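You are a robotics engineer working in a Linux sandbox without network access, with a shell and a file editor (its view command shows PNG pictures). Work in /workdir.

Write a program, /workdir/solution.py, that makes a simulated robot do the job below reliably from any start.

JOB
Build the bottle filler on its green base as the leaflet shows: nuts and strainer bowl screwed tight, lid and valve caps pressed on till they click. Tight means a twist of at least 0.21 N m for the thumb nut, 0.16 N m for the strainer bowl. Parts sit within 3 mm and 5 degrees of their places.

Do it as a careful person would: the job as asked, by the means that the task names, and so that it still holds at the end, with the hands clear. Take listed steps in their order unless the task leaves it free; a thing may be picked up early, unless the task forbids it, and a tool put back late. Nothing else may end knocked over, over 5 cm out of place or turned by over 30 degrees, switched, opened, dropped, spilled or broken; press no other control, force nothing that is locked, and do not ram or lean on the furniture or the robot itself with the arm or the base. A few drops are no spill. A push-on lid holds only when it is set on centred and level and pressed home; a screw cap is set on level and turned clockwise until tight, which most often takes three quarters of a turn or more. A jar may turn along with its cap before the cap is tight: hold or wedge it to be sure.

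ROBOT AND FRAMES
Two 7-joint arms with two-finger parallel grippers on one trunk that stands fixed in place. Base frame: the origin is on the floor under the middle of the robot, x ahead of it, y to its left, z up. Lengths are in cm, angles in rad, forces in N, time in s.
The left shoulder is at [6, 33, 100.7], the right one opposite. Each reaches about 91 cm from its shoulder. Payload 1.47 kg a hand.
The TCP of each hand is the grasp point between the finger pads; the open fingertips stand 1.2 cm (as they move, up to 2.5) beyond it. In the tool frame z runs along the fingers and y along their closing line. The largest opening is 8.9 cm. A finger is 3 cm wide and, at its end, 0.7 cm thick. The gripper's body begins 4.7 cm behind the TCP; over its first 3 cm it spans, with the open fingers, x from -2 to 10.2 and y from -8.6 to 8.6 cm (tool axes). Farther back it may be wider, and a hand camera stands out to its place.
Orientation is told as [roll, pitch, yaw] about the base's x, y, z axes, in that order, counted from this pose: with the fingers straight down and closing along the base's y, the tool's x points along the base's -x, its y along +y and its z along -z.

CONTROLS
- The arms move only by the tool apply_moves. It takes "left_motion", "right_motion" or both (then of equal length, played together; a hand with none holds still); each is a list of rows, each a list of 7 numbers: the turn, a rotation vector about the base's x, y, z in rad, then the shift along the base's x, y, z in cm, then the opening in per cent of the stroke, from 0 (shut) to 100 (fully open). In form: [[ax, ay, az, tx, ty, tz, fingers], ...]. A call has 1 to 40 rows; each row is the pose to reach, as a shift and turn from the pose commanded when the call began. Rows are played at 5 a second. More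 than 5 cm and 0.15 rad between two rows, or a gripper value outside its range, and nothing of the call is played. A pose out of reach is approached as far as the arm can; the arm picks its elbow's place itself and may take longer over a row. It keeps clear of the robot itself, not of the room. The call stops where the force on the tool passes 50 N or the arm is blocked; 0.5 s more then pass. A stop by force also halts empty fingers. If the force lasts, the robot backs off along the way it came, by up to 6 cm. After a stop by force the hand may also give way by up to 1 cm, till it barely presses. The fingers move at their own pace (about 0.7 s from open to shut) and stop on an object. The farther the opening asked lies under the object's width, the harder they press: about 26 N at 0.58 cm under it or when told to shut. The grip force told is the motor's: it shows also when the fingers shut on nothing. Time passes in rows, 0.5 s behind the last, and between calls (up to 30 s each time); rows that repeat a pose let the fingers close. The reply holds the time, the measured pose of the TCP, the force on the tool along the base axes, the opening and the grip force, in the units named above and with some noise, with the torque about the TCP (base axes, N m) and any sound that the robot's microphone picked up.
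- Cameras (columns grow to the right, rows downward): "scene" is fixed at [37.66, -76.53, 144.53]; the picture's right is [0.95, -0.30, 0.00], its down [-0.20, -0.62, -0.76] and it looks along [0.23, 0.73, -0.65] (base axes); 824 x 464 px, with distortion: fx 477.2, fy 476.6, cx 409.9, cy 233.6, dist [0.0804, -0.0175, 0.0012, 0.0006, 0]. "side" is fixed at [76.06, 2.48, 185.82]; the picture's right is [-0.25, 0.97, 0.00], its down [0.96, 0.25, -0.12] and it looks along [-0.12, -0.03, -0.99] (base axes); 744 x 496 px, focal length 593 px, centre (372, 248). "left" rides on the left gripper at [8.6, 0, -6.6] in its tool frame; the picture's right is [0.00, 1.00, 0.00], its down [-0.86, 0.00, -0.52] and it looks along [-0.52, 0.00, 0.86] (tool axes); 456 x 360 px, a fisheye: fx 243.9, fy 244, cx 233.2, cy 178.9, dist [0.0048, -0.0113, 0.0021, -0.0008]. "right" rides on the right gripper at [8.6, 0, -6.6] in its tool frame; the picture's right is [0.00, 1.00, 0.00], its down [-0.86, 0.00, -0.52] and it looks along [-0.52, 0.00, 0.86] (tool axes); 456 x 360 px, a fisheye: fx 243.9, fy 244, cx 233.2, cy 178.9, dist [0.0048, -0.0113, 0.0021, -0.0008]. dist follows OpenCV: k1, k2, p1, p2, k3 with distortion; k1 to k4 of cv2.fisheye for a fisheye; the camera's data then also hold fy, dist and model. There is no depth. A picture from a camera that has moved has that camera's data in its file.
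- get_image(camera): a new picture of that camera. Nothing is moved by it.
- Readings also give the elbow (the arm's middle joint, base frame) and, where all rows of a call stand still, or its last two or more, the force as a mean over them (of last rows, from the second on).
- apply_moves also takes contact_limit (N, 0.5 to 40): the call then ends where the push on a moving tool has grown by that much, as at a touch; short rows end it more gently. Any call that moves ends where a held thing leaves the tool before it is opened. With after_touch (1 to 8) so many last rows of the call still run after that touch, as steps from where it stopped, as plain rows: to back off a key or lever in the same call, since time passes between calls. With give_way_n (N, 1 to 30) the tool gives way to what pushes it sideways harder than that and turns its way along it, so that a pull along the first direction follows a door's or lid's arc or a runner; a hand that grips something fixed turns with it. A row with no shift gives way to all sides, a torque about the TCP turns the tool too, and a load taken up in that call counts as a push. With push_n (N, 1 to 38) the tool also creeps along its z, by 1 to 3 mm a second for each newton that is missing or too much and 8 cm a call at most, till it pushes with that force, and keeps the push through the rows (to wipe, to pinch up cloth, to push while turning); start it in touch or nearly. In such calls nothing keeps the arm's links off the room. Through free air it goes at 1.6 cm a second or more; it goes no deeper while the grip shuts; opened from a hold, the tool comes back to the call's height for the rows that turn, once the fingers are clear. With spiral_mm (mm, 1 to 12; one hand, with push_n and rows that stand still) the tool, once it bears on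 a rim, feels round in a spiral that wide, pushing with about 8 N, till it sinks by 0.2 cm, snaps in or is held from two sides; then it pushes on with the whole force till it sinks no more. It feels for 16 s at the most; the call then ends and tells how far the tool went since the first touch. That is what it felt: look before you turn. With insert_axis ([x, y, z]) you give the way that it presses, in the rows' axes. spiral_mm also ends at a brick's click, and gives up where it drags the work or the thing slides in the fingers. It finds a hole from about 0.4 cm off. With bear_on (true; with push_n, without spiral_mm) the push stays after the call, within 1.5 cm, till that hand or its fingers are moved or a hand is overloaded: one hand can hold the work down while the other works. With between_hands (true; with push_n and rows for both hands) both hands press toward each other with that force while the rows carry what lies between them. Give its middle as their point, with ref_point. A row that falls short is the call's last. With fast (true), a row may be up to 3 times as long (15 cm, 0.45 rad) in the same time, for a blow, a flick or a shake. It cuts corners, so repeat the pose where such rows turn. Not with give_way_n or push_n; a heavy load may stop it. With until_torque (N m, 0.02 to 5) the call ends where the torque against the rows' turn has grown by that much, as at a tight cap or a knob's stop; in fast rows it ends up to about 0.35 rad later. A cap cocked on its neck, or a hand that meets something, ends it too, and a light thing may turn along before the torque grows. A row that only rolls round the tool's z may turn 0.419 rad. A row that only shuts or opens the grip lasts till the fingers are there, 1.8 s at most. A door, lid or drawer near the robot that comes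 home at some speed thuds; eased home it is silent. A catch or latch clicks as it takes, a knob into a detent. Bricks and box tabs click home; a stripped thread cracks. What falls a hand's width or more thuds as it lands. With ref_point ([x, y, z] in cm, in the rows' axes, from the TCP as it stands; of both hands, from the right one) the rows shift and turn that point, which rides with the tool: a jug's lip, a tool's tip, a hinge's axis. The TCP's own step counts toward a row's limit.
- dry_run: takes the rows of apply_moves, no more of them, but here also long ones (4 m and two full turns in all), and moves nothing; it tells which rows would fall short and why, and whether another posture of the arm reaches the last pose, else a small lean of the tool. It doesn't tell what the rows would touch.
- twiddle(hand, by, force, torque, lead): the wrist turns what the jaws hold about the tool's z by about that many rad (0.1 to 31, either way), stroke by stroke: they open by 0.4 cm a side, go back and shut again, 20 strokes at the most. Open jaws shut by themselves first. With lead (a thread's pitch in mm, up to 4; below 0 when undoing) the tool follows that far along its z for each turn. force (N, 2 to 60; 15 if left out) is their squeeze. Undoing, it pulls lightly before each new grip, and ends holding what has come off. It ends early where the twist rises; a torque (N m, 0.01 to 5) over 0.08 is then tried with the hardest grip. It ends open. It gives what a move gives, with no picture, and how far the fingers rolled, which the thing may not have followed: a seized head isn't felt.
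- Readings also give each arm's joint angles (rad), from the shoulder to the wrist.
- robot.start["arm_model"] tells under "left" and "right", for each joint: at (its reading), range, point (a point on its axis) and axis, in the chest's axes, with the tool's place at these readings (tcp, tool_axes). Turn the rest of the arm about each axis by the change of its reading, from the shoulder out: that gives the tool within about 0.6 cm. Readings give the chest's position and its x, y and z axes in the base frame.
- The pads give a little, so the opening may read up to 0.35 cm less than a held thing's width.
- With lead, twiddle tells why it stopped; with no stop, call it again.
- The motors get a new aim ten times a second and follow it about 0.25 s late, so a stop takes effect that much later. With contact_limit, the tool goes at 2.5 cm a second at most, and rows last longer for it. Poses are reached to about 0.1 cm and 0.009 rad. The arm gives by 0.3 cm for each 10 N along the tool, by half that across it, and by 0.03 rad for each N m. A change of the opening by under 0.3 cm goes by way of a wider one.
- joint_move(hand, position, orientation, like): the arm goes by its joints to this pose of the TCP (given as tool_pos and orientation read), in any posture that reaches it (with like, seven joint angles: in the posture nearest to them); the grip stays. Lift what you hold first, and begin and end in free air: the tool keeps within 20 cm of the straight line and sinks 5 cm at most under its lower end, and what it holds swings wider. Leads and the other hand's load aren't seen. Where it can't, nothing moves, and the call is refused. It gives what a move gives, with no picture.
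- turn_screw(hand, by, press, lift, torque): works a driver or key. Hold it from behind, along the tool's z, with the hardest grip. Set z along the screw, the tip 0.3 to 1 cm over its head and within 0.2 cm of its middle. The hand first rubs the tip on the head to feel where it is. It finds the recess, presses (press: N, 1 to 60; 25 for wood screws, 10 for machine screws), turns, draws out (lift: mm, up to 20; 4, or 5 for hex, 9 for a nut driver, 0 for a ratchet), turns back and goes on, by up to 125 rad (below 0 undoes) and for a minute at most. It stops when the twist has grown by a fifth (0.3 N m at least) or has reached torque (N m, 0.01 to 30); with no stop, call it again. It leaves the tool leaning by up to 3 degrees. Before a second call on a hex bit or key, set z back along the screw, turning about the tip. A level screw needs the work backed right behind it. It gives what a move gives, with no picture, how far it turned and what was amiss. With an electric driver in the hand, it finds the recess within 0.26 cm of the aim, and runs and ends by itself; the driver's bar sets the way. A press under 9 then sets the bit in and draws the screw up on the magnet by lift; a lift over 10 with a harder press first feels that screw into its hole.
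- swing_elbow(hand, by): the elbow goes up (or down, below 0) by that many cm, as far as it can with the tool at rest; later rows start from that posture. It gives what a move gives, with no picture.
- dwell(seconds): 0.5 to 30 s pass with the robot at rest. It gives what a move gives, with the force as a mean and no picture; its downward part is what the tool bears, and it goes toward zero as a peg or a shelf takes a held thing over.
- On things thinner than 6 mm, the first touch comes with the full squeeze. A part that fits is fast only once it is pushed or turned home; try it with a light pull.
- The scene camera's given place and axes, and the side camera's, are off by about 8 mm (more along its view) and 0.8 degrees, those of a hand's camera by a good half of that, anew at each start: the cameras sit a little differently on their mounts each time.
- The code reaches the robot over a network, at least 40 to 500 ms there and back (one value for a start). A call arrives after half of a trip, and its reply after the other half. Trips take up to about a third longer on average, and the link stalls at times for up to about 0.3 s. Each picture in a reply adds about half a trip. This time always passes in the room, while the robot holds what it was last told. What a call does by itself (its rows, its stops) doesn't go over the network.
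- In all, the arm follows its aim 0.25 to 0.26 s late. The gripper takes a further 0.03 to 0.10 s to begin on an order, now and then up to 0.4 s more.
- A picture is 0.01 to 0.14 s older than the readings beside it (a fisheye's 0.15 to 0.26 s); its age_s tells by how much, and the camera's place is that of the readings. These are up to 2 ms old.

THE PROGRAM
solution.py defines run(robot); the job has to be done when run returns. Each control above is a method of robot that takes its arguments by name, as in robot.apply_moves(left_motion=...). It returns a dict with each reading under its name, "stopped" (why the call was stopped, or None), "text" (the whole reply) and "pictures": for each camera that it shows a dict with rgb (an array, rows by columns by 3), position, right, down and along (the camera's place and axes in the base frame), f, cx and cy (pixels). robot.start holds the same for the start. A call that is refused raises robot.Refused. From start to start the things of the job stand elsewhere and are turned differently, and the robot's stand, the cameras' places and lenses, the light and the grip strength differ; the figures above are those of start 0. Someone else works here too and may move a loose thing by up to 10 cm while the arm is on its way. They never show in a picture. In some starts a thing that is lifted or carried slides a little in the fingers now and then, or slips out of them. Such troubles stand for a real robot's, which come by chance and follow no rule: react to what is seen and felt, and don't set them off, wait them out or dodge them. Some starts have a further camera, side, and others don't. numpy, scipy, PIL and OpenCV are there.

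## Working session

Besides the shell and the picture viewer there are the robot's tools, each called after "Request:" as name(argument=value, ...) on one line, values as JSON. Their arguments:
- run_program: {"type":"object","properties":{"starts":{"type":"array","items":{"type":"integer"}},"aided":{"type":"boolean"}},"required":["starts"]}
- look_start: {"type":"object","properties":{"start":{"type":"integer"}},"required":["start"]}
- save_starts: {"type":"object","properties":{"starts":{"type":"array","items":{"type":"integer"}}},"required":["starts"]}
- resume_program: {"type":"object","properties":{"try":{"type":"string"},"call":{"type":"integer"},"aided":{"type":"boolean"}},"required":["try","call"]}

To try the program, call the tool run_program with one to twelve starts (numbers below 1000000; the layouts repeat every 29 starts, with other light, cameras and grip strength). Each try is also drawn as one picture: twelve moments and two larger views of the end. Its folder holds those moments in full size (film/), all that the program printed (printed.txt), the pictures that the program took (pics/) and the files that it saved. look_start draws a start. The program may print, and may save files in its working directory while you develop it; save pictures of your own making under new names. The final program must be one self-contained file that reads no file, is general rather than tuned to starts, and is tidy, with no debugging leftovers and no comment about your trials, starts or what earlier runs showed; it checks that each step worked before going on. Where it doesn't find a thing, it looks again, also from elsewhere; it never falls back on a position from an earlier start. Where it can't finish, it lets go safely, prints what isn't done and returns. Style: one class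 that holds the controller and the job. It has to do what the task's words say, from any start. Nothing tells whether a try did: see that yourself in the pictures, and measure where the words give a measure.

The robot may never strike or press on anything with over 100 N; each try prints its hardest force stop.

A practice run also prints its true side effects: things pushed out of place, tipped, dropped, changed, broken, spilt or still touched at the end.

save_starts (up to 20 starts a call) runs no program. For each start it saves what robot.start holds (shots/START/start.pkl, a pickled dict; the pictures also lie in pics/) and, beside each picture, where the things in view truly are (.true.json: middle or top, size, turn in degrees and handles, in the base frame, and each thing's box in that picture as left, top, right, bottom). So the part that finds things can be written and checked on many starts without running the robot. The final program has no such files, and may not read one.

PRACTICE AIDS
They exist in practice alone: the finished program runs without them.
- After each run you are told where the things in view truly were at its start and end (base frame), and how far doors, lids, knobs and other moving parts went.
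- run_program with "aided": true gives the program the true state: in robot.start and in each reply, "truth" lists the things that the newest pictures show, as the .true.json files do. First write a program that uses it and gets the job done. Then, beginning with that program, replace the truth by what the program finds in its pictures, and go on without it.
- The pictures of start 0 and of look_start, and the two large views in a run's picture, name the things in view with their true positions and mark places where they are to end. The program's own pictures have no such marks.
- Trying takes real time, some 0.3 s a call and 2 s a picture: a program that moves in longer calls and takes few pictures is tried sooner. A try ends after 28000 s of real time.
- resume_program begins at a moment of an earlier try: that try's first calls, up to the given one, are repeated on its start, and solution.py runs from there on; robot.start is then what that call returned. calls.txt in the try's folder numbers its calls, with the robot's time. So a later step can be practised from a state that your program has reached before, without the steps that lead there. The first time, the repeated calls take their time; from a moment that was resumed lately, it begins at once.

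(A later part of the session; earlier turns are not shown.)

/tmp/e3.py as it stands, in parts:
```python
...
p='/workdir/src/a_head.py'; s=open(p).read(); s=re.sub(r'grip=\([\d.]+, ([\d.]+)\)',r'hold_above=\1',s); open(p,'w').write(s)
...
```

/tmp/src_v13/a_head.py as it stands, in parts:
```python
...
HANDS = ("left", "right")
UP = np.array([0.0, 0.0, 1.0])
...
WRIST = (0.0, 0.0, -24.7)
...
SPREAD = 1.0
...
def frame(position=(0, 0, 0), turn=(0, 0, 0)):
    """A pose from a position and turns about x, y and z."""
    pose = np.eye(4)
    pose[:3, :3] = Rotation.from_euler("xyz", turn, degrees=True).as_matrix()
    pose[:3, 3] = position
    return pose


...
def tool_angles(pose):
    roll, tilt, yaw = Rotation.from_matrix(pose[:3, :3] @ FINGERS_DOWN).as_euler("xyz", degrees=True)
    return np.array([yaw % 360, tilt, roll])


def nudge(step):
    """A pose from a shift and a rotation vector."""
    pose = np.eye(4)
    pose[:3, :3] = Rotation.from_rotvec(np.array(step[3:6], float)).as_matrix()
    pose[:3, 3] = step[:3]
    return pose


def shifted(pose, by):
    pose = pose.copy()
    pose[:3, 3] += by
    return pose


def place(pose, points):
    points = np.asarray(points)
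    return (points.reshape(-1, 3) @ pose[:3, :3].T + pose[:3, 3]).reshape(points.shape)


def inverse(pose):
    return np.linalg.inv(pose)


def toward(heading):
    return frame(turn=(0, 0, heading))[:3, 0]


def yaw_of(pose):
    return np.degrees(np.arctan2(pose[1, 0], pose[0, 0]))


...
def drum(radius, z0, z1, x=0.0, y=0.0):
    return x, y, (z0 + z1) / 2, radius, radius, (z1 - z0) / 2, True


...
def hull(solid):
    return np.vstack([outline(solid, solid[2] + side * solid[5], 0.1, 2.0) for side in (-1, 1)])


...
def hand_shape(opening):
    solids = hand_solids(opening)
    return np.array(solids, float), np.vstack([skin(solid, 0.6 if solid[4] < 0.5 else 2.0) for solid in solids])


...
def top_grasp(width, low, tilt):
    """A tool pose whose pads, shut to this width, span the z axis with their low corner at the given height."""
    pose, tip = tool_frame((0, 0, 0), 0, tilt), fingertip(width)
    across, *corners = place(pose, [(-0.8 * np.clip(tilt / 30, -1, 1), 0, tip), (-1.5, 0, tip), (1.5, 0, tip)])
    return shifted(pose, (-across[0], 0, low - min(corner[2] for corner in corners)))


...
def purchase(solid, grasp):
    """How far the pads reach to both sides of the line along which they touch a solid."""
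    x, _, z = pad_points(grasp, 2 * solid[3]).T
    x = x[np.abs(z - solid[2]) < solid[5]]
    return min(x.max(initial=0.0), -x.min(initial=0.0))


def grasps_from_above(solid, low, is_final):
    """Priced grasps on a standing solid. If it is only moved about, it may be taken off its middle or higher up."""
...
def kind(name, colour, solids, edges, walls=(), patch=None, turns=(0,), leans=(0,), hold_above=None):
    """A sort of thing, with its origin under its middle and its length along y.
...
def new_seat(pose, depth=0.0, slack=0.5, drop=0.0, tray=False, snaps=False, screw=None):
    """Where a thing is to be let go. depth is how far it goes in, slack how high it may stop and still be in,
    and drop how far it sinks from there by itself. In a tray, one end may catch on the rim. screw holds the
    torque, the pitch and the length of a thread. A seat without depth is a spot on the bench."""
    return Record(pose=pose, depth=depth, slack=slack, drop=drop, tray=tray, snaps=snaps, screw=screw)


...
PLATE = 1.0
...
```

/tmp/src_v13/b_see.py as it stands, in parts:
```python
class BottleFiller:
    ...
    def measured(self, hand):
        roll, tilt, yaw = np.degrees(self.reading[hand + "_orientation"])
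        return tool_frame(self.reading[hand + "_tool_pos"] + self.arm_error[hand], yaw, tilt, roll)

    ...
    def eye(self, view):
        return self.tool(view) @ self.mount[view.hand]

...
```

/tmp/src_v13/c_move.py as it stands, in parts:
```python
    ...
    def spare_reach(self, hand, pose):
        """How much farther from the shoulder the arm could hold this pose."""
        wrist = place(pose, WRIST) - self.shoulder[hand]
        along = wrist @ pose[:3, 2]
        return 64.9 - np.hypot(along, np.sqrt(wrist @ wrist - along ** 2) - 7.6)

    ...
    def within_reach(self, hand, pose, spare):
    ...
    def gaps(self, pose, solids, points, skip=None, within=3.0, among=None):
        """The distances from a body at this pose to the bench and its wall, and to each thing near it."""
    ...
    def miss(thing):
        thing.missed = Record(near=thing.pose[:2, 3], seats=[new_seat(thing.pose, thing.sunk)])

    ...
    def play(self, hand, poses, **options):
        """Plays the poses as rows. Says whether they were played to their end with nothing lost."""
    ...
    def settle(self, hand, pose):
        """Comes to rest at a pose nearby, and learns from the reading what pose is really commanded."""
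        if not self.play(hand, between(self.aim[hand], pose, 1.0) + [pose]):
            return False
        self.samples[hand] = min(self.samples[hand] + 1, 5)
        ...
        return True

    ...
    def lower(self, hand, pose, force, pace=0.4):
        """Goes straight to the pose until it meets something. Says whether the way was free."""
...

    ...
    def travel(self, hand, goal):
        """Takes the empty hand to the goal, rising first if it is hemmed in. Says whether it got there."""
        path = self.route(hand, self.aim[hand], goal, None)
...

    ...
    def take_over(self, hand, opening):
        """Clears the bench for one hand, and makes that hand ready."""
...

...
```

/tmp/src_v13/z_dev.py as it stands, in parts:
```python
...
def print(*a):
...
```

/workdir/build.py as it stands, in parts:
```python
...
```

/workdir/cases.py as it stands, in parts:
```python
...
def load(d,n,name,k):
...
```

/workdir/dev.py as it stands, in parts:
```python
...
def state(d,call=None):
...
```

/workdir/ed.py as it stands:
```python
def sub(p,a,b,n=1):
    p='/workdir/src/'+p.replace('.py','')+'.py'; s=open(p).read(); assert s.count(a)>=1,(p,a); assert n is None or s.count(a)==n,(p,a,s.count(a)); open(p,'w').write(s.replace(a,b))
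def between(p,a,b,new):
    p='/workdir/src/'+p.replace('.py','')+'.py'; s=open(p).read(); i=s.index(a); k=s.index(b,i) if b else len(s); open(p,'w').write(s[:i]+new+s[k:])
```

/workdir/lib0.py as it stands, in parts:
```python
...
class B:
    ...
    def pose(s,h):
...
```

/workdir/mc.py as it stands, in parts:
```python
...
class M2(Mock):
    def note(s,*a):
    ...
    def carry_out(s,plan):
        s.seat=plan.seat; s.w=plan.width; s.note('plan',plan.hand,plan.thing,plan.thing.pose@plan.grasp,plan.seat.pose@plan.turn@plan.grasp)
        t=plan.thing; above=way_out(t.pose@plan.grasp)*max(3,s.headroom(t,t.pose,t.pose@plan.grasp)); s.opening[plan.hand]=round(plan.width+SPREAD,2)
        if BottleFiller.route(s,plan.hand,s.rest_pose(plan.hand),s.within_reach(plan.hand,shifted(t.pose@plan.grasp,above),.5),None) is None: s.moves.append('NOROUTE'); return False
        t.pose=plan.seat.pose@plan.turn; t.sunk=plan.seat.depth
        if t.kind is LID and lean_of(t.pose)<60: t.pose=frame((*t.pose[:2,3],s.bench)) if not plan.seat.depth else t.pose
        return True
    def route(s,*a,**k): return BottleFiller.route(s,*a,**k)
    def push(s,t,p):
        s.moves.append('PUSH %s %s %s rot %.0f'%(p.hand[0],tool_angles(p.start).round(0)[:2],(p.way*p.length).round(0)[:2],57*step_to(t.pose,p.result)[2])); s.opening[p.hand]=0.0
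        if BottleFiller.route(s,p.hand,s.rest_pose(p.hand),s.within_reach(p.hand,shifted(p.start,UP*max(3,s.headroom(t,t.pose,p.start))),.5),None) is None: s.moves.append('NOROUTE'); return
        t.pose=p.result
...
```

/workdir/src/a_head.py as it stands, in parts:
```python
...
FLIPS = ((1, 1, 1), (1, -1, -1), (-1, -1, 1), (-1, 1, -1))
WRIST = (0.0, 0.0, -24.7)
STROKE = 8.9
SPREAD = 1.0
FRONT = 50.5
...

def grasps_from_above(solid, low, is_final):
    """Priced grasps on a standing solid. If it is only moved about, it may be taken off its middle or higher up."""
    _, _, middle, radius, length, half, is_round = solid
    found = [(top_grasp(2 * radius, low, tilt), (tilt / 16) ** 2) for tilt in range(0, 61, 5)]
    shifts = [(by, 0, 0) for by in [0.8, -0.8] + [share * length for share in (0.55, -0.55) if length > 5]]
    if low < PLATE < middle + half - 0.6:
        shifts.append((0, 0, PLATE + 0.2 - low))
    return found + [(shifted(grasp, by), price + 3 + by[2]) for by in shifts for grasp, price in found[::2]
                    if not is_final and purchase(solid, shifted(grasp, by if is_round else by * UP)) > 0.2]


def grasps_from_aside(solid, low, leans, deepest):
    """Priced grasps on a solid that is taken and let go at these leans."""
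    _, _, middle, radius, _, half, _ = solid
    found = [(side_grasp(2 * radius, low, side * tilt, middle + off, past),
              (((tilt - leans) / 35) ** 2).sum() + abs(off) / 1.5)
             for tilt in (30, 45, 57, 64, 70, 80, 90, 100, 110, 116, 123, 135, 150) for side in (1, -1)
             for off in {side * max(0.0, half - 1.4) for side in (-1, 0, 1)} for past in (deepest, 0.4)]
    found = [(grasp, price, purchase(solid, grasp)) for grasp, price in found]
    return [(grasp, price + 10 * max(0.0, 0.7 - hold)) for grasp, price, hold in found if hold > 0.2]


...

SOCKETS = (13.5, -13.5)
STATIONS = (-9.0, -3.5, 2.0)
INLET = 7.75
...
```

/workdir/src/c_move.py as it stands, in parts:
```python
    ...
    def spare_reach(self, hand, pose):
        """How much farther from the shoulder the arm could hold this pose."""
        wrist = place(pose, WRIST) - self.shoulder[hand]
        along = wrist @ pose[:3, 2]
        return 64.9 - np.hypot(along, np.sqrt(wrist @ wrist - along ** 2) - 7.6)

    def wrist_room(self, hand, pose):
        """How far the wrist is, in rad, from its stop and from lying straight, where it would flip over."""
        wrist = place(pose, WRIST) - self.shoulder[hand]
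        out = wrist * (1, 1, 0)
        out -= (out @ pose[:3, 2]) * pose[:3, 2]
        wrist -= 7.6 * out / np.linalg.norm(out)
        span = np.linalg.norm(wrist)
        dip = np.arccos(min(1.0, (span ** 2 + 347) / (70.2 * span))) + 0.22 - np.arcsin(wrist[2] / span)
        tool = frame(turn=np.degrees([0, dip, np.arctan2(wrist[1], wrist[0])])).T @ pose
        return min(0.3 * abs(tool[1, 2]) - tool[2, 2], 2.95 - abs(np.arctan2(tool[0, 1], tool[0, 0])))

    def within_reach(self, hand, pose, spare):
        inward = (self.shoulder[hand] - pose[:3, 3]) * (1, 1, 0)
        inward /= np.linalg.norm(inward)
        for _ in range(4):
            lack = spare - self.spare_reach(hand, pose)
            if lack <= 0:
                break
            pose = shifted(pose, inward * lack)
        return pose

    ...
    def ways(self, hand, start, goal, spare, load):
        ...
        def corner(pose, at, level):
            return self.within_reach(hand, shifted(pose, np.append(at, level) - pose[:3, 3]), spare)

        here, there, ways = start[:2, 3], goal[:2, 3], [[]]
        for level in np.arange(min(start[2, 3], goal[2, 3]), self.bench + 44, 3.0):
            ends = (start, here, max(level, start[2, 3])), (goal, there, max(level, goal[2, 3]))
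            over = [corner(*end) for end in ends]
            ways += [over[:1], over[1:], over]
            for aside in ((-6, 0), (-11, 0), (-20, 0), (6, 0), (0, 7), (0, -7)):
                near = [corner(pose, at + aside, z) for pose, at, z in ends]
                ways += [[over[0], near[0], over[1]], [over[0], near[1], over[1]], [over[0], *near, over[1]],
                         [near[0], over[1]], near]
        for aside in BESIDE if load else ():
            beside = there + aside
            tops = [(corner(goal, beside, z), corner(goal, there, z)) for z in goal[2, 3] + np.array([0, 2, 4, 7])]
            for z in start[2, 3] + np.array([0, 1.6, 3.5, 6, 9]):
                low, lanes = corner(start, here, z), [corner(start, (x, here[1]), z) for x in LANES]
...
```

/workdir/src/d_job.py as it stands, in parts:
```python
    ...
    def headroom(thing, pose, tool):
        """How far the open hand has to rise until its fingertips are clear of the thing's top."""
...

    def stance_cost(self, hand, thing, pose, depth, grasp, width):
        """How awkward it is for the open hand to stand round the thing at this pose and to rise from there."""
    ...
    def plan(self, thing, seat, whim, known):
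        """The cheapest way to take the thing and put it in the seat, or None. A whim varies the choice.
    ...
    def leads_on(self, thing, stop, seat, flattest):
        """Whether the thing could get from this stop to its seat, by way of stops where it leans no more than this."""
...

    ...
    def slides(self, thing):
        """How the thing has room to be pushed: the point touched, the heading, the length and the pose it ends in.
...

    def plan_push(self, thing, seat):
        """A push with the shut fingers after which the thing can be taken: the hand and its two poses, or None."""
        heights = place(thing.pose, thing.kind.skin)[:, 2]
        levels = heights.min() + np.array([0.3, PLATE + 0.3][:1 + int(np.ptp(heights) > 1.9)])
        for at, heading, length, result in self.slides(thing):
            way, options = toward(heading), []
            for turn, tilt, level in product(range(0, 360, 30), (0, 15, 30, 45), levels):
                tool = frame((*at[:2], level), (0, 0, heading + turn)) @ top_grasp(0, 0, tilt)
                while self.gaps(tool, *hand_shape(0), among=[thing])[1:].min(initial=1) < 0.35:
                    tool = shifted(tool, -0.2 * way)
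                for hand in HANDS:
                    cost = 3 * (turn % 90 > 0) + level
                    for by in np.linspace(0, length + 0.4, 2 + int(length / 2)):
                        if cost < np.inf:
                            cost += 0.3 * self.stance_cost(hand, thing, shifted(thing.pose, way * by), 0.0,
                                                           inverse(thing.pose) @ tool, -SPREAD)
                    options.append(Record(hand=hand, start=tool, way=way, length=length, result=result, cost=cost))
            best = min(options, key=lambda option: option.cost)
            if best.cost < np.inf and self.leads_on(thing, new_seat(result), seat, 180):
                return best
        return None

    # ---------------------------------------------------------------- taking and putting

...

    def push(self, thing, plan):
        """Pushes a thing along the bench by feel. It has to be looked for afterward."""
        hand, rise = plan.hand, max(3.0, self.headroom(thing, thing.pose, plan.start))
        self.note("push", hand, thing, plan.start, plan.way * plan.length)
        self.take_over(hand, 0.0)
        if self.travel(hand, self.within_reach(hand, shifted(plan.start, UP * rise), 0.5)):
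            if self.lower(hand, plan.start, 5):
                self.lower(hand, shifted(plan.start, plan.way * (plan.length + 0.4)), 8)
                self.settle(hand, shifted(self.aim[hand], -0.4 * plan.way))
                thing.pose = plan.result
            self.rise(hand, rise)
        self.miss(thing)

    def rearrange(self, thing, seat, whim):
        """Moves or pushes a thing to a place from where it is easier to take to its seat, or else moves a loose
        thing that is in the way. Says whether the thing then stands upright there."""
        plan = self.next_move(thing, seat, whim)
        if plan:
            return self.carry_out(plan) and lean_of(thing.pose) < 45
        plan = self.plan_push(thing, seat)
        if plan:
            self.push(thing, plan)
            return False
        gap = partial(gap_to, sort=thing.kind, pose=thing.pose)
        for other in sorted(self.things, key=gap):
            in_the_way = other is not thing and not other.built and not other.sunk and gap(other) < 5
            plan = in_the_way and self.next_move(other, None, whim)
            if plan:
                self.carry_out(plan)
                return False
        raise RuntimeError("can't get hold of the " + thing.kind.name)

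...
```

Request:
resume_program(try="038_start96", call=53, aided=true)

```text
start 96: the program ran to its end; ended at 179 s after 56 calls; force stops 0; side effects: none; picture: runs/039_start96/film.png
truly, at the start (base frame, cm): drip pan middle [58.0, 26.5, 74.9], turned -97.0 degrees; bottle nest middle [67.6, 35.9, 75.4], turned -92.0 degrees; sample bottle middle [82.6, 27.2, 78.1], turned -79.0 degrees; sample bottle middle [68.4, 23.3, 78.1], turned -99.0 degrees; sample bottle middle [75.5, 25.3, 78.1], turned -99.0 degrees; filler column middle [73.0, -22.5, 83.1], turned -90.0 degrees; filler column middle [73.0, -27.7, 83.1], turned -90.0 degrees; manifold middle [54.0, 0.8, 75.9], turned -88.0 degrees; filling spout middle [73.0, -32.7, 79.3], turned -90.0 degrees; filling spout middle [73.0, -37.5, 79.3], turned -90.0 degrees; filling spout middle [73.0, -42.3, 79.3], turned -90.0 degrees; strainer middle [55.8, -31.9, 75.9], turned -78.0 degrees; thumb nut middle [78.8, 16.2, 74.8], turned -124.0 degrees; thumb nut middle [85.3, 0.2, 74.8], turned -103.0 degrees; valve cap middle [62.2, -20.1, 75.0], turned -88.0 degrees; valve cap middle [64.9, -26.7, 75.0], turned -68.0 degrees
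truly, at the end (base frame, cm): drip pan middle [58.0, 30.4, 74.9], turned -95.0 degrees; bottle nest middle [67.6, 35.9, 75.4], turned -92.0 degrees; sample bottle middle [82.6, 27.2, 78.1], turned -79.0 degrees; sample bottle middle [68.4, 23.3, 78.1], turned -99.0 degrees; sample bottle middle [75.5, 25.3, 78.1], turned -100.0 degrees; filler column middle [73.0, -22.5, 83.1], turned -90.0 degrees; filler column middle [73.0, -27.7, 83.1], turned -90.0 degrees; manifold middle [57.6, 0.9, 75.9], turned -85.0 degrees; filling spout middle [73.1, -32.7, 79.3], turned -90.0 degrees; filling spout middle [73.0, -37.5, 79.3], turned -90.0 degrees; filling spout middle [73.0, -42.3, 79.3], turned -90.0 degrees; strainer middle [55.8, -31.9, 75.9], turned -78.0 degrees; thumb nut middle [79.0, 18.9, 74.8], turned -123.0 degrees; thumb nut middle [85.1, 0.2, 74.8], turned -102.0 degrees; valve cap middle [64.8, -20.2, 75.0], turned -87.0 degrees; valve cap middle [67.1, -26.6, 75.0], turned -68.0 degrees
thumb nut 170 30 touch -0.031858339275316894 [-0.1, -1.2, 1.7]
 pressed [-0.3, -1.5, 2.7]
 dragged [-1.2, 0.4, 5.4] None
 wanted (0, 4, 0) thumb nut [78.86 16.23 74.04] rpy [0. 0. 0.] {T[ 0.14  2.67 -0.09] y-33 t0}
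thumb nut 160 55 touch -0.041144987722958604 [0.0, 0.2, 0.4]
 pressed [-0.4, -0.4, 0.2]
 dragged [0.5, -0.3, 0.0] None
 wanted (-5, 0, 0) thumb nut [85.27  0.23 74.04] rpy [0. 0. 0.] {T[-0.17 -0.03 -0.09] y-12 t0}
drip pan 90 10 touch -0.05048042899923644 [-0.5, -0.1, 0.7]
 pressed [-0.3, 0.0, 1.6]
 dragged [0.0, 0.1, 3.5] None
 wanted (0, 4, 0) drip pan [58.17 26.5  74.04] rpy [ 0.   0.  -5.3] {T[-0.17  3.9  -0.04] y-5 t0}
valve cap 200 0 touch -0.04154793489918518 [-0.6, 0.1, 0.8]
 pressed [0.7, -0.1, 2.7]
 dragged [-0.6, -0.2, 2.6] None
 wanted (3, 0, 0) valve cap [ 62.25 -20.11  74.04] rpy [0. 0. 0.] {T[ 2.55 -0.09 -0.04] y3 t0}
valve cap 260 40 touch -0.0281849895497146 [-0.3, 0.1, 0.5]
 pressed [-0.4, -0.1, -0.1]
 dragged [-5.8, 0.6, 3.7] None
 wanted (3, 0, 0) valve cap [ 64.95 -26.67  74.04] rpy [0. 0. 0.] {T[ 2.15  0.07 -0.04] y22 t0}
manifold 200 20 touch -1.2382806505320048 [-1.3, 0.2, 0.4]
 pressed [-0.1, -0.3, 2.2]
 dragged [-1.6, -0.5, 2.7] None
 wanted (4, 0, 0) manifold [53.96  0.79 74.04] rpy [0.  0.  1.9] {T[ 3.64  0.11 -0.04] y5 t0}
cpu 1.130881458 sim 179.2 calls 109
```

```bash
cd /workdir; export OMP_NUM_THREADS=1 OPENBLAS_NUM_THREADS=1; python3 - <<'E'
from ed import *
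between('a_head','def grasps_from_above','def grasps_from_aside','''def grasps_from_above(solid, low, is_final):
    """Priced grasps on a standing solid. If it is only moved about, the hand may also lean the other way,
    and take it off its middle or higher up."""
    _, _, middle, radius, length, half, is_round = solid
    found = [(top_grasp(2 * radius, low, tilt), (tilt / 16) ** 2) for tilt in range(0, 61, 5)]
    asides = [0, 0.8, -0.8] + [share * length for share in (0.55, -0.55) if length > 5]
    lifts = [0, PLATE + 0.2 - low] if low < PLATE < middle + half - 0.6 else [0]
    for tilt, aside, lift in () if is_final else product(range(-30, 61, 10), asides, lifts):
        grasp = top_grasp(2 * radius, low + lift, tilt)
        if (aside or lift or tilt < 0) and purchase(solid, shifted(grasp, (aside * is_round, 0, 0))) > 0.2:
            found.append((shifted(grasp, (aside, 0, 0)), (tilt / 16) ** 2 + 3 + bool(aside) * lift))
    return found


''')
between('d_job','    def plan_push','    # ---------------------------------------------------------------- taking','''    def push_cost(self, hand, thing, tool, stroke):
        """How awkward it is for the shut hand to come down to this pose and to go along with the thing."""
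        cost, grasp = 0.0, inverse(thing.pose) @ tool
        for share in np.linspace(0, 1, 2 + int(np.linalg.norm(stroke) / 2)):
            if cost < np.inf:
                cost += 0.3 * self.stance_cost(hand, thing, shifted(thing.pose, share * stroke), 0.0, grasp, -SPREAD)
        return cost

    def plan_push(self, thing, seat):
        """A stroke of the shut fingers, from behind the thing or on its top, after which it can be taken; or None."""
        heights = place(thing.pose, thing.kind.skin)[:, 2]
        levels = [level for level in heights.min() + np.array([0.3, PLATE + 0.3]) if level < heights.max() - 0.6]
        for at, heading, length, result in self.slides(thing):
            way, options = toward(heading), []
            rolls = thing.kind.turns is None and abs(np.cross(way, thing.pose[:3, 2])[2]) > 0.5
            sides = [(level, -way) for level in levels] + [(heights.max(), UP)] * int(np.ptp(heights) < 4 and not rolls)
            for turn, tilt, (level, back) in product(range(0, 360, 15), range(-15, 76, 15), sides):
                tool = frame((*at[:2], level), (0, 0, heading + turn)) @ top_grasp(0, 0, tilt)
                hands = [hand for hand in HANDS if self.spare_reach(hand, tool) > -thing.kind.half.max() - 3]
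                while hands and self.gaps(tool, *hand_shape(0), among=[thing])[1:].min(initial=1) < 0.35:
                    tool = shifted(tool, 0.2 * back)
                stroke, price = way * (length + 0.4), level + 3 * (turn % 90 > 0)
                options += [Record(hand=hand, start=tool, stroke=stroke, result=result, on_top=back is UP,
                                   cost=price + self.push_cost(hand, thing, tool, stroke)) for hand in hands]
            best = min(options, key=lambda option: option.cost, default=None)
            if best and best.cost < np.inf and self.leads_on(thing, new_seat(result), seat, 180):
                return best
        return None

''')
between('d_job','    def push(self','    def rearrange','''    def push(self, thing, plan):
        """Pushes a thing along the bench by feel, or draws it along by its top. It has to be looked for afterward."""
        hand, rise = plan.hand, max(3.0, self.headroom(thing, thing.pose, plan.start))
        self.note("push", hand, thing, plan.start, plan.stroke, plan.on_top)
        self.take_over(hand, 0.0)
        if self.travel(hand, self.within_reach(hand, shifted(plan.start, UP * rise), 0.5)):
            if self.lower(hand, plan.start, 5):
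                if plan.on_top:
                    self.lower(hand, shifted(plan.start, -1.2 * UP), 2, 0.1)
                    self.play(hand, [shifted(self.aim[hand], -0.15 * UP)] * 2)
                self.lower(hand, shifted(self.aim[hand], plan.stroke), 10)
                self.settle(hand, shifted(self.aim[hand], 0.4 * UP if plan.on_top else -0.05 * plan.stroke))
                thing.pose = plan.result
            self.rise(hand, rise)
        self.miss(thing)

''')
s=open('mc.py').read().replace("(p.way*p.length).round(0)[:2]","str(p.stroke.round(0)[:2])+' TOP'*p.on_top"); open('mc.py','w').write(s)
E
python3 build.py; time python3 mc2.py 148,127,256,23,49,108,2,91,132,262,28,84,119,13,15,89,156,179,215,225 | cut -c1-260
```

```text
Still running in the background as job /tmp/bash_jobs.1000/c045af9a68e4 (pid 4592).
```

```bash
J=/tmp/bash_jobs.1000/c045af9a68e4; cat $J/stdout $J/stderr; ls $J; ps aux | grep mc2 | head -5
```

```text
FAIL 148 bottle step 4 from [70. -2.  7.] to [ 77.9 -12.2  75.5] lean 90 head 53 gap 0.6 cpu 32 0 
FAIL 256 column step 8 from [ 69. -13.   5.] to [ 77.7 -12.4  75.2] lean 90 head 99 gap 1.8 cpu 60 0 
FAIL 2 spout step 15 from [69.  3. 19.] to [77.9  5.7 75.1] lean 82 head 113 gap 1.6 cpu 37 0 
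FAIL 132 spout step 15 from [67.  3. 19.] to [79.9  1.1 75. ] lean 82 head 107 gap 9.0 cpu 52 0 
FAIL 28 strainer step 13 from [69.  9. 23.] to [87.7 12.5 75.9] lean 180 head 101 gap 4.6 cpu 20 0 
FAIL 84 strainer step 13 from [69.  9. 23.] to [79.3  2.4 76.2] lean 90 head -137 gap 2.6 cpu 9 0 
FAIL 13 valve cap step 20 from [70. -8. 22.] to [75.5 -7.9 75. ] lean 180 head 104 gap 0.1 cpu 36 0 
FAIL 89 valve cap step 19 from [67. -3. 22.] to [79. -1. 75.] lean 180 head 113 gap 9.0 cpu 771 24 PUSH l [98. 60.] [1. 5.] TOP rot 0 | NOROUTE | PUSH l [98. 60.] [1. 5.] TOP rot 0 | NOROUTE
FAIL 179 valve cap step 20 from [70. -8. 20.] to [78.2  0.5 75. ] lean 180 head 134 gap 2.7 cpu 32 0 
FAIL 225 valve cap step 19 from [70. -2. 20.] to [71.2  8.9 76.5] lean 90 head 159 gap 0.0 cpu 23 0 
OK 127 column step 7 from [62.  1.  5.] to [63.5 -2.2 75.2] lean 90 head -89 gap 0.1 cpu 30 4 PUSH r [181.  30.] [-3. -0.] TOP rot 14 | l umn w2.5 (90>90) [286 -10   0]>[ 90 -10   0] | l umn w2.5 (90>0) [270 -33   0]>[270  57   0] | l umn w2.5 (0>0) [180   0  
OK 23 drip pan step 1 from [69.  5.  8.] to [78.9  4.2 74.9] lean 0 head 0 gap 0.0 cpu 6 3 PUSH l [179.  30.] [ 3. -0.] TOP rot -16 | r pan w5.6 (0>0) [254  50   0]>[90 50  0] | r pan w5.6 (0>0) [90  5  0]>[270   5   0]
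OK 49 drip pan step 1 from [68.  7.  8.] to [77.9 -0.4 74.9] lean 0 head 0 gap 0.0 cpu 19 3 l nut w3.0 (0>0) [180  40   0]>[240  40   0] | PUSH l [180.  30.] [ 3. -0.] TOP rot -16 | r pan w5.6 (0>0) [254  35   0]>[270  35   0]
OK 108 drip pan step 1 from [69.  5.  8.] to [77.3  6.4 74.9] lean 0 head 0 gap 0.3 cpu 3 2 PUSH l [181.  30.] [3. 0.] TOP rot -16 | r pan w5.6 (0>0) [255  45   0]>[270  45   0]
OK 91 spout step 15 from [69.  3. 19.] to [70.1  9.3 76.1] lean 82 head 21 gap 0.0 cpu 35 4 PUSH r [156.  75.] [-5. -2.] TOP rot 0 | l out w0.8 (82>82) [201  42   0]>[90 42  0] | r out w2.6 (82>0) [270  52   0]>[300 -30   0] | r out w2.6 (0>0) [250  25   0]>[2
OK 262 spout step 17 from [70. -8. 17.] to [ 72.8 -13.7  76.1] lean 82 head -115 gap 0.0 cpu 13 4 PUSH r [245.  60.] [-1. -3.] TOP rot 0 | r out w2.6 (82>82) [ 65 -24   0]>[270 -25   0] | r out w2.6 (82>0) [270 -11   0]>[230  70   0] | r out w2.6 (0>0) [210  1
OK 119 thumb nut step 11 from [ 70. -13.  21.] to [79.8  0.5 74.8] lean 180 head 165 gap 9.0 cpu 14 4 PUSH r [255.  45.] [ 1. -3.] TOP rot 0 | r nut w3.0 (180>90) [255  64   0]>[ 90 -26   0] | l nut w3.0 (90>0) [90 60  0]>[260 -30   0] | r nut w3.0 (0>0) [140 
OK 15 valve cap step 20 from [ 64. -20.  20.] to [ 69.3 -18.7  75. ] lean 180 head 122 gap 0.7 cpu 9 4 r cap w3.0 (180>180) [132 -20   0]>[ 60 -20   0] | r cap w3.0 (180>90) [280 -30   0]>[270  60   0] | r cap w3.0 (90>0) [270 -20   0]>[270  70   0] | r cap w3
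OK 156 valve cap step 18 from [ 60. -38.   3.] to [ 69.5 -33.8  75.1] lean 0 head 0 gap 0.0 cpu 4 2 PUSH r [120.  60.] [-3. -1.] TOP rot 0 | r cap w3.0 (0>0) [235  50   0]>[270  50   0]
OK 215 valve cap step 20 from [70. -8. 20.] to [ 72.2 -18.7  75. ] lean 0 head 0 gap 0.0 cpu 6 2 r cap w3.0 (0>0) [120 -20   0]>[100 -20   0] | r cap w3.0 (0>0) [190  10   0]>[250  10   0]
ok 10 of 20 moves [9 0 3 2 5 0 0 0 0 0 0 0 0 0 0 0 0 0 0 0 0 0 0 0 1] cpu [ 21.46  52.54 771.2 ]

real	16m16.537s
user	20m53.562s
sys	0m1.109s
pid
rc
stderr
stdout
waiter
agent     4805  0.0  0.0   4320  2628 ?        S    16:50   0:00 grep mc2
```

```bash
cd /workdir; export OMP_NUM_THREADS=1 OPENBLAS_NUM_THREADS=1; python3 - <<'E'
from ed import *
between('d_job','    def push_cost','    # ---------------------------------------------------------------- taking','''    def push_stances(self, thing, at, heading):
        """Priced poses of a shut hand, behind this point of the thing or over it, for a stroke with this heading."""
        way, heights = toward(heading), place(thing.pose, thing.kind.skin)[:, 2]
        sides = [(level, -way) for level in heights.min() + np.array([0.3, PLATE + 0.3]) if level < heights.max() - 0.6]
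        rolls = thing.kind.turns is None and abs(np.cross(way, thing.pose[:3, 2])[2]) > 0.5
        if np.ptp(heights) < 4 and not rolls:
            sides.append((heights.max(), UP))
        for turn, tilt, (level, back) in product(range(0, 360, 15), range(-15, 76, 15), sides):
            tool = frame((*at[:2], level), (0, 0, heading + turn)) @ top_grasp(0, 0, tilt)
            hands = [hand for hand in HANDS if self.spare_reach(hand, tool) > -thing.kind.half.max() - 3]
            while hands and self.gaps(tool, *hand_shape(0), among=[thing])[1:].min(initial=1) < 0.35:
                tool = shifted(tool, 0.2 * back)
            for hand in hands:
                yield Record(hand=hand, start=tool, on_top=back is UP, price=level + 3 * (turn % 90 > 0))

    def plan_push(self, thing, seat):
        """A stroke of the shut fingers after which the thing can be taken, or None."""
        known = {}
        for at, heading, length, result in self.slides(thing):
            key, stroke = (at.tobytes(), heading), toward(heading) * (length + 0.4)
            options = [Record(stance=stance, stroke=stroke, result=result, cost=stance.price)
                       for stance in known.get(key, self.push_stances(thing, at, heading))]
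            for share in np.linspace(1, 0, 2 + int(length / 2)):
                for option in options:
                    option.cost += 0.3 * self.stance_cost(option.stance.hand, thing, shifted(thing.pose, share * stroke),
                                                          0.0, inverse(thing.pose) @ option.stance.start, -SPREAD)
                options = [option for option in options if option.cost < np.inf]
            known[key] = [option.stance for option in options]
            if options and self.leads_on(thing, new_seat(result), seat, 180):
                return min(options, key=lambda option: option.cost)
        return None

''')
between('d_job','    def push(self','    def rearrange','''    def push(self, thing, plan):
        """Pushes a thing along the bench by feel, or draws it along by its top. It has to be looked for afterward."""
        hand, start, on_top = plan.stance.hand, plan.stance.start, plan.stance.on_top
        rise = max(3.0, self.headroom(thing, thing.pose, start))
        self.note("push", hand, thing, start, plan.stroke, on_top)
        self.take_over(hand, 0.0)
        if self.travel(hand, self.within_reach(hand, shifted(start, UP * rise), 0.5)):
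            if self.lower(hand, start, 5):
                if on_top:
                    self.lower(hand, shifted(start, -1.2 * UP), 2, 0.1)
                    self.play(hand, [shifted(self.aim[hand], -0.15 * UP)] * 2)
                self.lower(hand, shifted(self.aim[hand], plan.stroke), 10)
                self.settle(hand, shifted(self.aim[hand], 0.4 * UP if on_top else -0.05 * plan.stroke))
                thing.pose = plan.result
            self.rise(hand, rise)
        self.miss(thing)

''')
sub('c_move',"for aside in ((-6, 0), (-11, 0), (-20, 0), (6, 0), (0, 7), (0, -7)):","for aside in ((-6, 0), (-11, 0), (-20, 0), (6, 0), (0, 7), (0, -7), -24 * start[:2, 2], -24 * goal[:2, 2]):")
s=open('mc.py').read().replace("    def push(s,t,p):\n","    def push(s,t,p):\n        p.__dict__.update(p.stance.__dict__)\n").replace("s.moves.append('NOROUTE'); return\n","s.moves.append('NOROUTE'); raise RuntimeError\n"); open('mc.py','w').write(s)
E
python3 build.py; time timeout 400 python3 mc2.py 89,127,256,132,91,119,225,179 | cut -c1-260
```

```text
FAIL 256 column step 8 from [ 69. -13.   5.] to [ 77.7 -12.4  75.2] lean 90 head 99 gap 1.8 cpu 27 0 
FAIL 132 spout step 15 from [67.  3. 19.] to [79.9  1.1 75. ] lean 82 head 107 gap 9.0 cpu 97 24 l out w2.6 (82>82) [120  50  16]>[90 52  0] | NOROUTE | l out w2.6 (82>82) [120  50  16]>[90 52  0] | NOROUTE
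FAIL 89 valve cap step 19 from [67. -3. 22.] to [79. -1. 75.] lean 180 head 113 gap 9.0 cpu 72 2 PUSH l [98. 60.] [1. 5.] TOP rot 0 | NOROUTE
FAIL 225 valve cap step 19 from [70. -2. 20.] to [71.2  8.9 76.5] lean 90 head 159 gap 0.0 cpu 6 0 
FAIL 179 valve cap step 20 from [70. -8. 20.] to [78.2  0.5 75. ] lean 180 head 134 gap 2.7 cpu 12 0 
OK 127 column step 7 from [62.  1.  5.] to [63.5 -2.2 75.2] lean 90 head -89 gap 0.1 cpu 33 4 PUSH r [181.  30.] [-3. -0.] TOP rot 14 | l umn w2.5 (90>90) [286 -20   0]>[ 90 -20   0] | l umn w2.5 (90>0) [270 -33   0]>[270  57   0] | l umn w2.5 (0>0) [180   0  
OK 91 spout step 15 from [69.  3. 19.] to [70.1  9.3 76.1] lean 82 head 21 gap 0.0 cpu 30 4 PUSH r [156.  75.] [-5. -2.] TOP rot 0 | l out w0.8 (82>82) [201  42   0]>[90 42  0] | r out w2.6 (82>0) [270  52   0]>[300 -30   0] | r out w2.6 (0>0) [250  25   0]>[2
OK 119 thumb nut step 11 from [ 70. -13.  21.] to [79.8  0.5 74.8] lean 180 head 165 gap 9.0 cpu 15 4 PUSH r [255.  45.] [ 1. -3.] TOP rot 0 | r nut w3.0 (180>90) [255  64   0]>[ 90 -26   0] | l nut w3.0 (90>0) [90 60  0]>[260 -30   0] | r nut w3.0 (0>0) [140 
ok 3 of 8 moves [3 0 1 0 3 0 0 0 0 0 0 0 0 0 0 0 0 0 0 0 0 0 0 0 1] cpu [28.43 79.32 97.3 ]
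real	2m48.003s
user	5m12.043s
sys	0m0.687s
```

```bash
cd /workdir; export OMP_NUM_THREADS=1 OPENBLAS_NUM_THREADS=1; python3 - <<'E'
from ed import *
sub('c_move',"(0, 7), (0, -7), -24 * start[:2, 2], -24 * goal[:2, 2]):","(0, 7), (0, -7), (3, 24), (3, -24)):")
E
python3 build.py; time timeout 400 python3 mc2.py 89,132 | cut -c1-360
```

```text
FAIL 89 valve cap step 19 from [67. -3. 22.] to [79. -1. 75.] lean 180 head 113 gap 9.0 cpu 116 23 PUSH l [98. 60.] [0. 3.] TOP rot 0 | l cap w3.0 (180>180) [103  50   0]>[80 50  0] | NOROUTE | l cap w3.0 (180>180) [103  50   0]>[90 50  0]
OK 132 spout step 15 from [67.  3. 19.] to [79.9  1.1 75. ] lean 82 head 107 gap 9.0 cpu 7 3 l out w2.6 (82>82) [120  50  16]>[90 52  0] | r out w2.6 (82>0) [270 -17   0]>[129  64   0] | r out w2.6 (0>0) [249  25   0]>[260  25   0]
ok 1 of 2 moves [0 0 0 1 0 0 0 0 0 0 0 0 0 0 0 0 0 0 0 0 0 0 0 1] cpu [ 61.15 104.71 115.6 ]
real	1m59.668s
user	2m8.125s
sys	0m0.258s
```

```bash
cd /workdir; grep -n "hand_shape" src/*.py | cut -c1-170; ls runs/038_start93/film | head -20; python3 - <<'E'
import pickle,glob
d=pickle.load(open(glob.glob('/workdir/shots/*/start.pkl')[0],'rb'))
m=d['arm_model']['left']
for k,v in m.items():
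    if isinstance(v,list) and isinstance(v[0],dict):
        for q in v: print(q)
    else: print(k,v)
E
```

```text
src/a_head.py:206:def hand_shape(opening):
src/c_move.py:61:            return self.gaps(pose, *hand_shape(self.opening[hand])).min()
src/c_move.py:63:        gap = self.gaps(pose, *hand_shape(round(load.width, 1)), thing).min()
src/d_job.py:34:        tips = place(tool, hand_shape(thing.kind.width + SPREAD)[1])[:, 2].min()
src/d_job.py:55:            gaps = self.gaps(shifted(tool, rise * share), *hand_shape(width + SPREAD))
src/d_job.py:188:            while hands and self.gaps(tool, *hand_shape(0), among=[thing])[1:].min(initial=1) < 0.35:
00_0s.png
01_48s.png
02_102s.png
03_176s.png
04_276s.png
05_424s.png
06_586s.png
07_785s.png
08_1022s.png
09_1320s.png
10_1626s.png
11_1908s.png
at [0.64996, -0.39724, -0.27367, 2.14623, -0.10664, 1.38021, -2.72411]
range [[-3.05433, 3.05433], [-2.02458, 2.05949], [-3.05433, 3.05433], [-0.05236, 3.15905], [-3.05433, 3.05433], [-1.65806, 3.10669], [-3.05433, 3.05433]]
point [[6.0, 33.0, 0.0], [6.0, 33.0, 0.0], [-3.02, 39.86, 27.02], [1.55, 38.17, 28.97], [33.97, 24.71, 30.06], [33.97, 24.71, 30.06], [40.91, 21.63, 20.36]]
axis [[0.0, 0.0, -1.0], [0.6052, 0.7961, 0.0], [0.3079, -0.2341, -0.9222], [0.3842, 0.9173, -0.1045], [-0.8978, 0.3976, 0.1894], [0.405, 0.9143, -0.0001], [0.0, 0.0001, 1.0]]
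slides [False, False, False, False, False, False, False]
tcp [40.92, 21.63, 5.38]
tool_axes [[-1.0, -0.0005, 0.0], [-0.0005, 1.0, -0.0001], [0.0, -0.0001, -1.0]]
```

View /workdir/runs/038_start93/film.png

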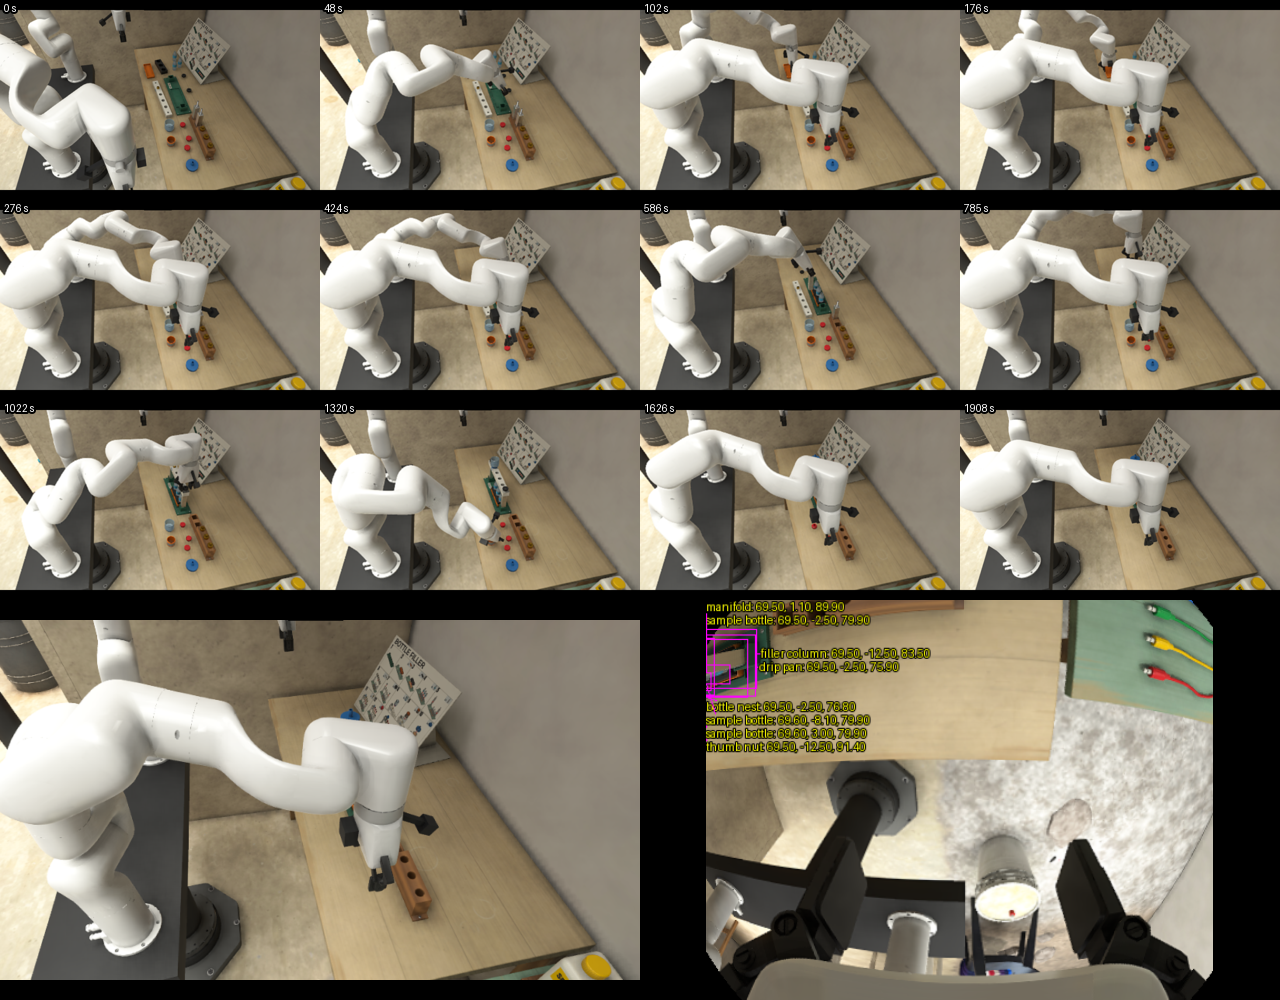

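```bash
cd /workdir; export OMP_NUM_THREADS=1 OPENBLAS_NUM_THREADS=1; python3 - <<'E'
from ed import *
between('c_move','    def wrist_room','    def within_reach','''    def forearm(self, hand, pose):
        """The forearm's axes, with x along it, when the arm holds this pose with its elbow on top."""
        wrist = place(pose, WRIST) - self.shoulder[hand]
        out = wrist * (1, 1, 0)
        out -= (out @ pose[:3, 2]) * pose[:3, 2]
        wrist -= WRIST_OFFSET * out / np.linalg.norm(out)
        span = np.linalg.norm(wrist)
        dip = np.arccos(min(1.0, (span ** 2 + 347) / (70.2 * span))) + 0.22 - np.arcsin(wrist[2] / span)
        return frame(turn=np.degrees([0, dip, np.arctan2(wrist[1], wrist[0])]))

    def wrist_room(self, hand, pose):
        """How far the wrist is, in rad, from its stop and from lying straight, where it would flip over."""
        tool = self.forearm(hand, pose).T @ pose
        return min(0.3 * abs(tool[1, 2]) - tool[2, 2], 2.95 - abs(np.arctan2(tool[0, 1], tool[0, 0])))

    def wrist_gap(self, hand, pose):
        """How near the wrist's housing, which stands out beside the tool's axis, comes to anything."""
        turn = yaw_of(inverse(pose) @ self.forearm(hand, pose))
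        housing = pose @ frame(WRIST, (-90, 0, turn))
        return self.gaps(housing, np.array([HOUSING], float), hull(HOUSING)).min()

''')
sub('c_move',"- along ** 2) - 7.6)","- along ** 2) - WRIST_OFFSET)")
sub('a_head',"WRIST = (0.0, 0.0, -24.7)\n","WRIST = (0.0, 0.0, -24.7)\nWRIST_OFFSET = 7.6\n")
sub('a_head',"SOCKETS = (13.5, -13.5)\n","HOUSING = drum(3.8, -4.0, 9.5, x=-WRIST_OFFSET)\nSOCKETS = (13.5, -13.5)\n")
E
python3 build.py; head -20 mock.py; cat > wg.py <<'E'
from mock import *
import pickle
M=pickle.load(open(glob.glob('/workdir/shots/*/start.pkl')[0],'rb'))['arm_model']
def fk(h,q):
    m=M[h]; T=np.eye(4)
    for i in range(5):
        p=np.array(m['point'][i]); T=T@frame(p)@nudge([0,0,0,*(np.array(m['axis'][i])*(q[i]-m['at'][i]))])@frame(-p)
    return place(T,m['point'][5])+[0,0,100.7],T[:3,:3]@m['axis'][5]
for d in [d for g in sys.argv[1:] for d in sorted(glob.glob('runs/'+g))]:
    A=[];f=open(d+'/arms.pkl','rb')
    try:
        while 1: A.append(pickle.load(f))
    except EOFError: pass
    S=sorted(int(f[-8:-4]) for f in glob.glob(d+'/state_*.pkl')); cur=None; R=[]
    for n,r in A:
        s=[x for x in S if x<=n]
        if not s: continue
        if s[-1]!=cur: cur=s[-1]; j=state(d,cur)
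        j.reading=r
        for h in HANDS:
            p=j.measured(h); c,ax=fk(h,r[h+'_joint angles']); c=c+np.array(r['chest position'])-[0,0,100.7]
            H=p@frame(WRIST,(-90,0,yaw_of(inverse(p)@j.forearm(h,p))))
            R.append((j.wrist_gap(h,p),np.linalg.norm(place(H,(-7.6,0,0))-c),np.degrees(np.arccos(np.clip(-H[:3,2]@ax,-1,1))),n,h=='left',*tool_angles(p)[:2]))
    R=np.array(R); print(d,'min gap',R[R[:,0].argmin()].round(1),'err',np.percentile(R[:,1],[50,95,100]).round(1),np.percentile(R[:,2],[50,95,100]).round(0))
E
python3 wg.py '038_start9[36]' '036*' '033*'
```

```text
"""kinematic dry run of the planner on the worlds of runs: mock.py RUNGLOB..."""
from dev import *
from multiprocessing import Pool
import dev
class Fake:
    Refused=RuntimeError
    def __init__(s,j): s.j=j; s.pose={h:j.rest_pose(h) for h in HANDS}; s.t=0; s.open={h:8.9 for h in HANDS}
    def reply(s):
        r={'stopped':None,'text':'rolled: 0.1 rose to the torque','time_s':s.t,'left_elbow':[0,33,130]}
        for h in HANDS:
            y,t,ro=np.radians(tool_angles(s.pose[h])); r[h+'_orientation']=[ro,t,y]; r[h+'_tool_pos']=s.pose[h][:3,3]
            r[h+'_grip_width']=s.open[h]; r[h+"_joint angles"]=[0]*7; r[h+'_finger_force']=0; r[h+'_wrist_force']=r[h+'_torque']=[0,0,0]
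        return r
    def apply_moves(s,left_motion=None,right_motion=None,**o):
        h='left' if left_motion else 'right'; rows=np.array(left_motion or right_motion)
        d=np.diff(np.vstack([np.zeros(7),rows]),axis=0)
        assert np.linalg.norm(d[:,3:6],axis=1).max()<=5
        ps=[s.pose[h]]+[stepped(s.pose[h],r[:6]) for r in rows]
        assert max(np.linalg.norm(step_to(a,b)[:3]) for a,b in zip(ps,ps[1:]))<=.15
        sp=min(s.j.spare_reach(h,p) for p in ps)
runs/038_start93 min gap [  5.1   0.2   2.2 775.    0.   89.2  60.3] err [ 0.2  2.6 10.9] [ 1. 20. 91.]
runs/038_start96 min gap [ 10.8   0.1   0.5 239.    1.  179.9  -0.4] err [0.2 1.7 6.4] [ 1. 12. 50.]
runs/036_start79 min gap [  5.4   1.5  11.9 323.    1.  268.5 -33.1] err [ 0.2  3.1 12.8] [  1.  23. 114.]
runs/036_start80 min gap [ 10.7   2.5  19.1  83.    1.  179.9   0.1] err [0.1 2.5 6.8] [ 1. 19. 53.]
runs/036_start81 min gap [ 10.8   0.    0.3  96.    1.  179.8  -0.3] err [0.1 3.  9.5] [ 0. 22. 77.]
runs/036_start82 min gap [  0.8   1.5  10.6 589.    1.   60.1  56.9] err [ 0.1  3.4 10.8] [ 1. 26. 90.]
runs/036_start83 min gap [ 10.8   0.1   0.3  75.    1.  179.8  -0.1] err [0.1 2.5 4. ] [ 0. 19. 31.]
runs/033_start63 min gap [  8.8   0.4   3.1 235.    1.   90.1  54.9] err [0.1 3.7 9.6] [ 1. 28. 78.]
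runs/033_start64 min gap [   4.5    0.4    3.4 1999.     0.    88.9   60.1] err [ 0.1  4.  11.9] [  1.  30. 103.]
runs/033_start65 min gap [  7.5   0.5   3.4 956.    1.   90.4  44.8] err [ 0.2  4.8 11.9] [  1.  37. 103.]
runs/033_start66 min gap [ 8.3  0.4  3.2 75.   1.  89.8 34.8] err [ 0.1  1.5 11.4] [ 1. 11. 97.]
```

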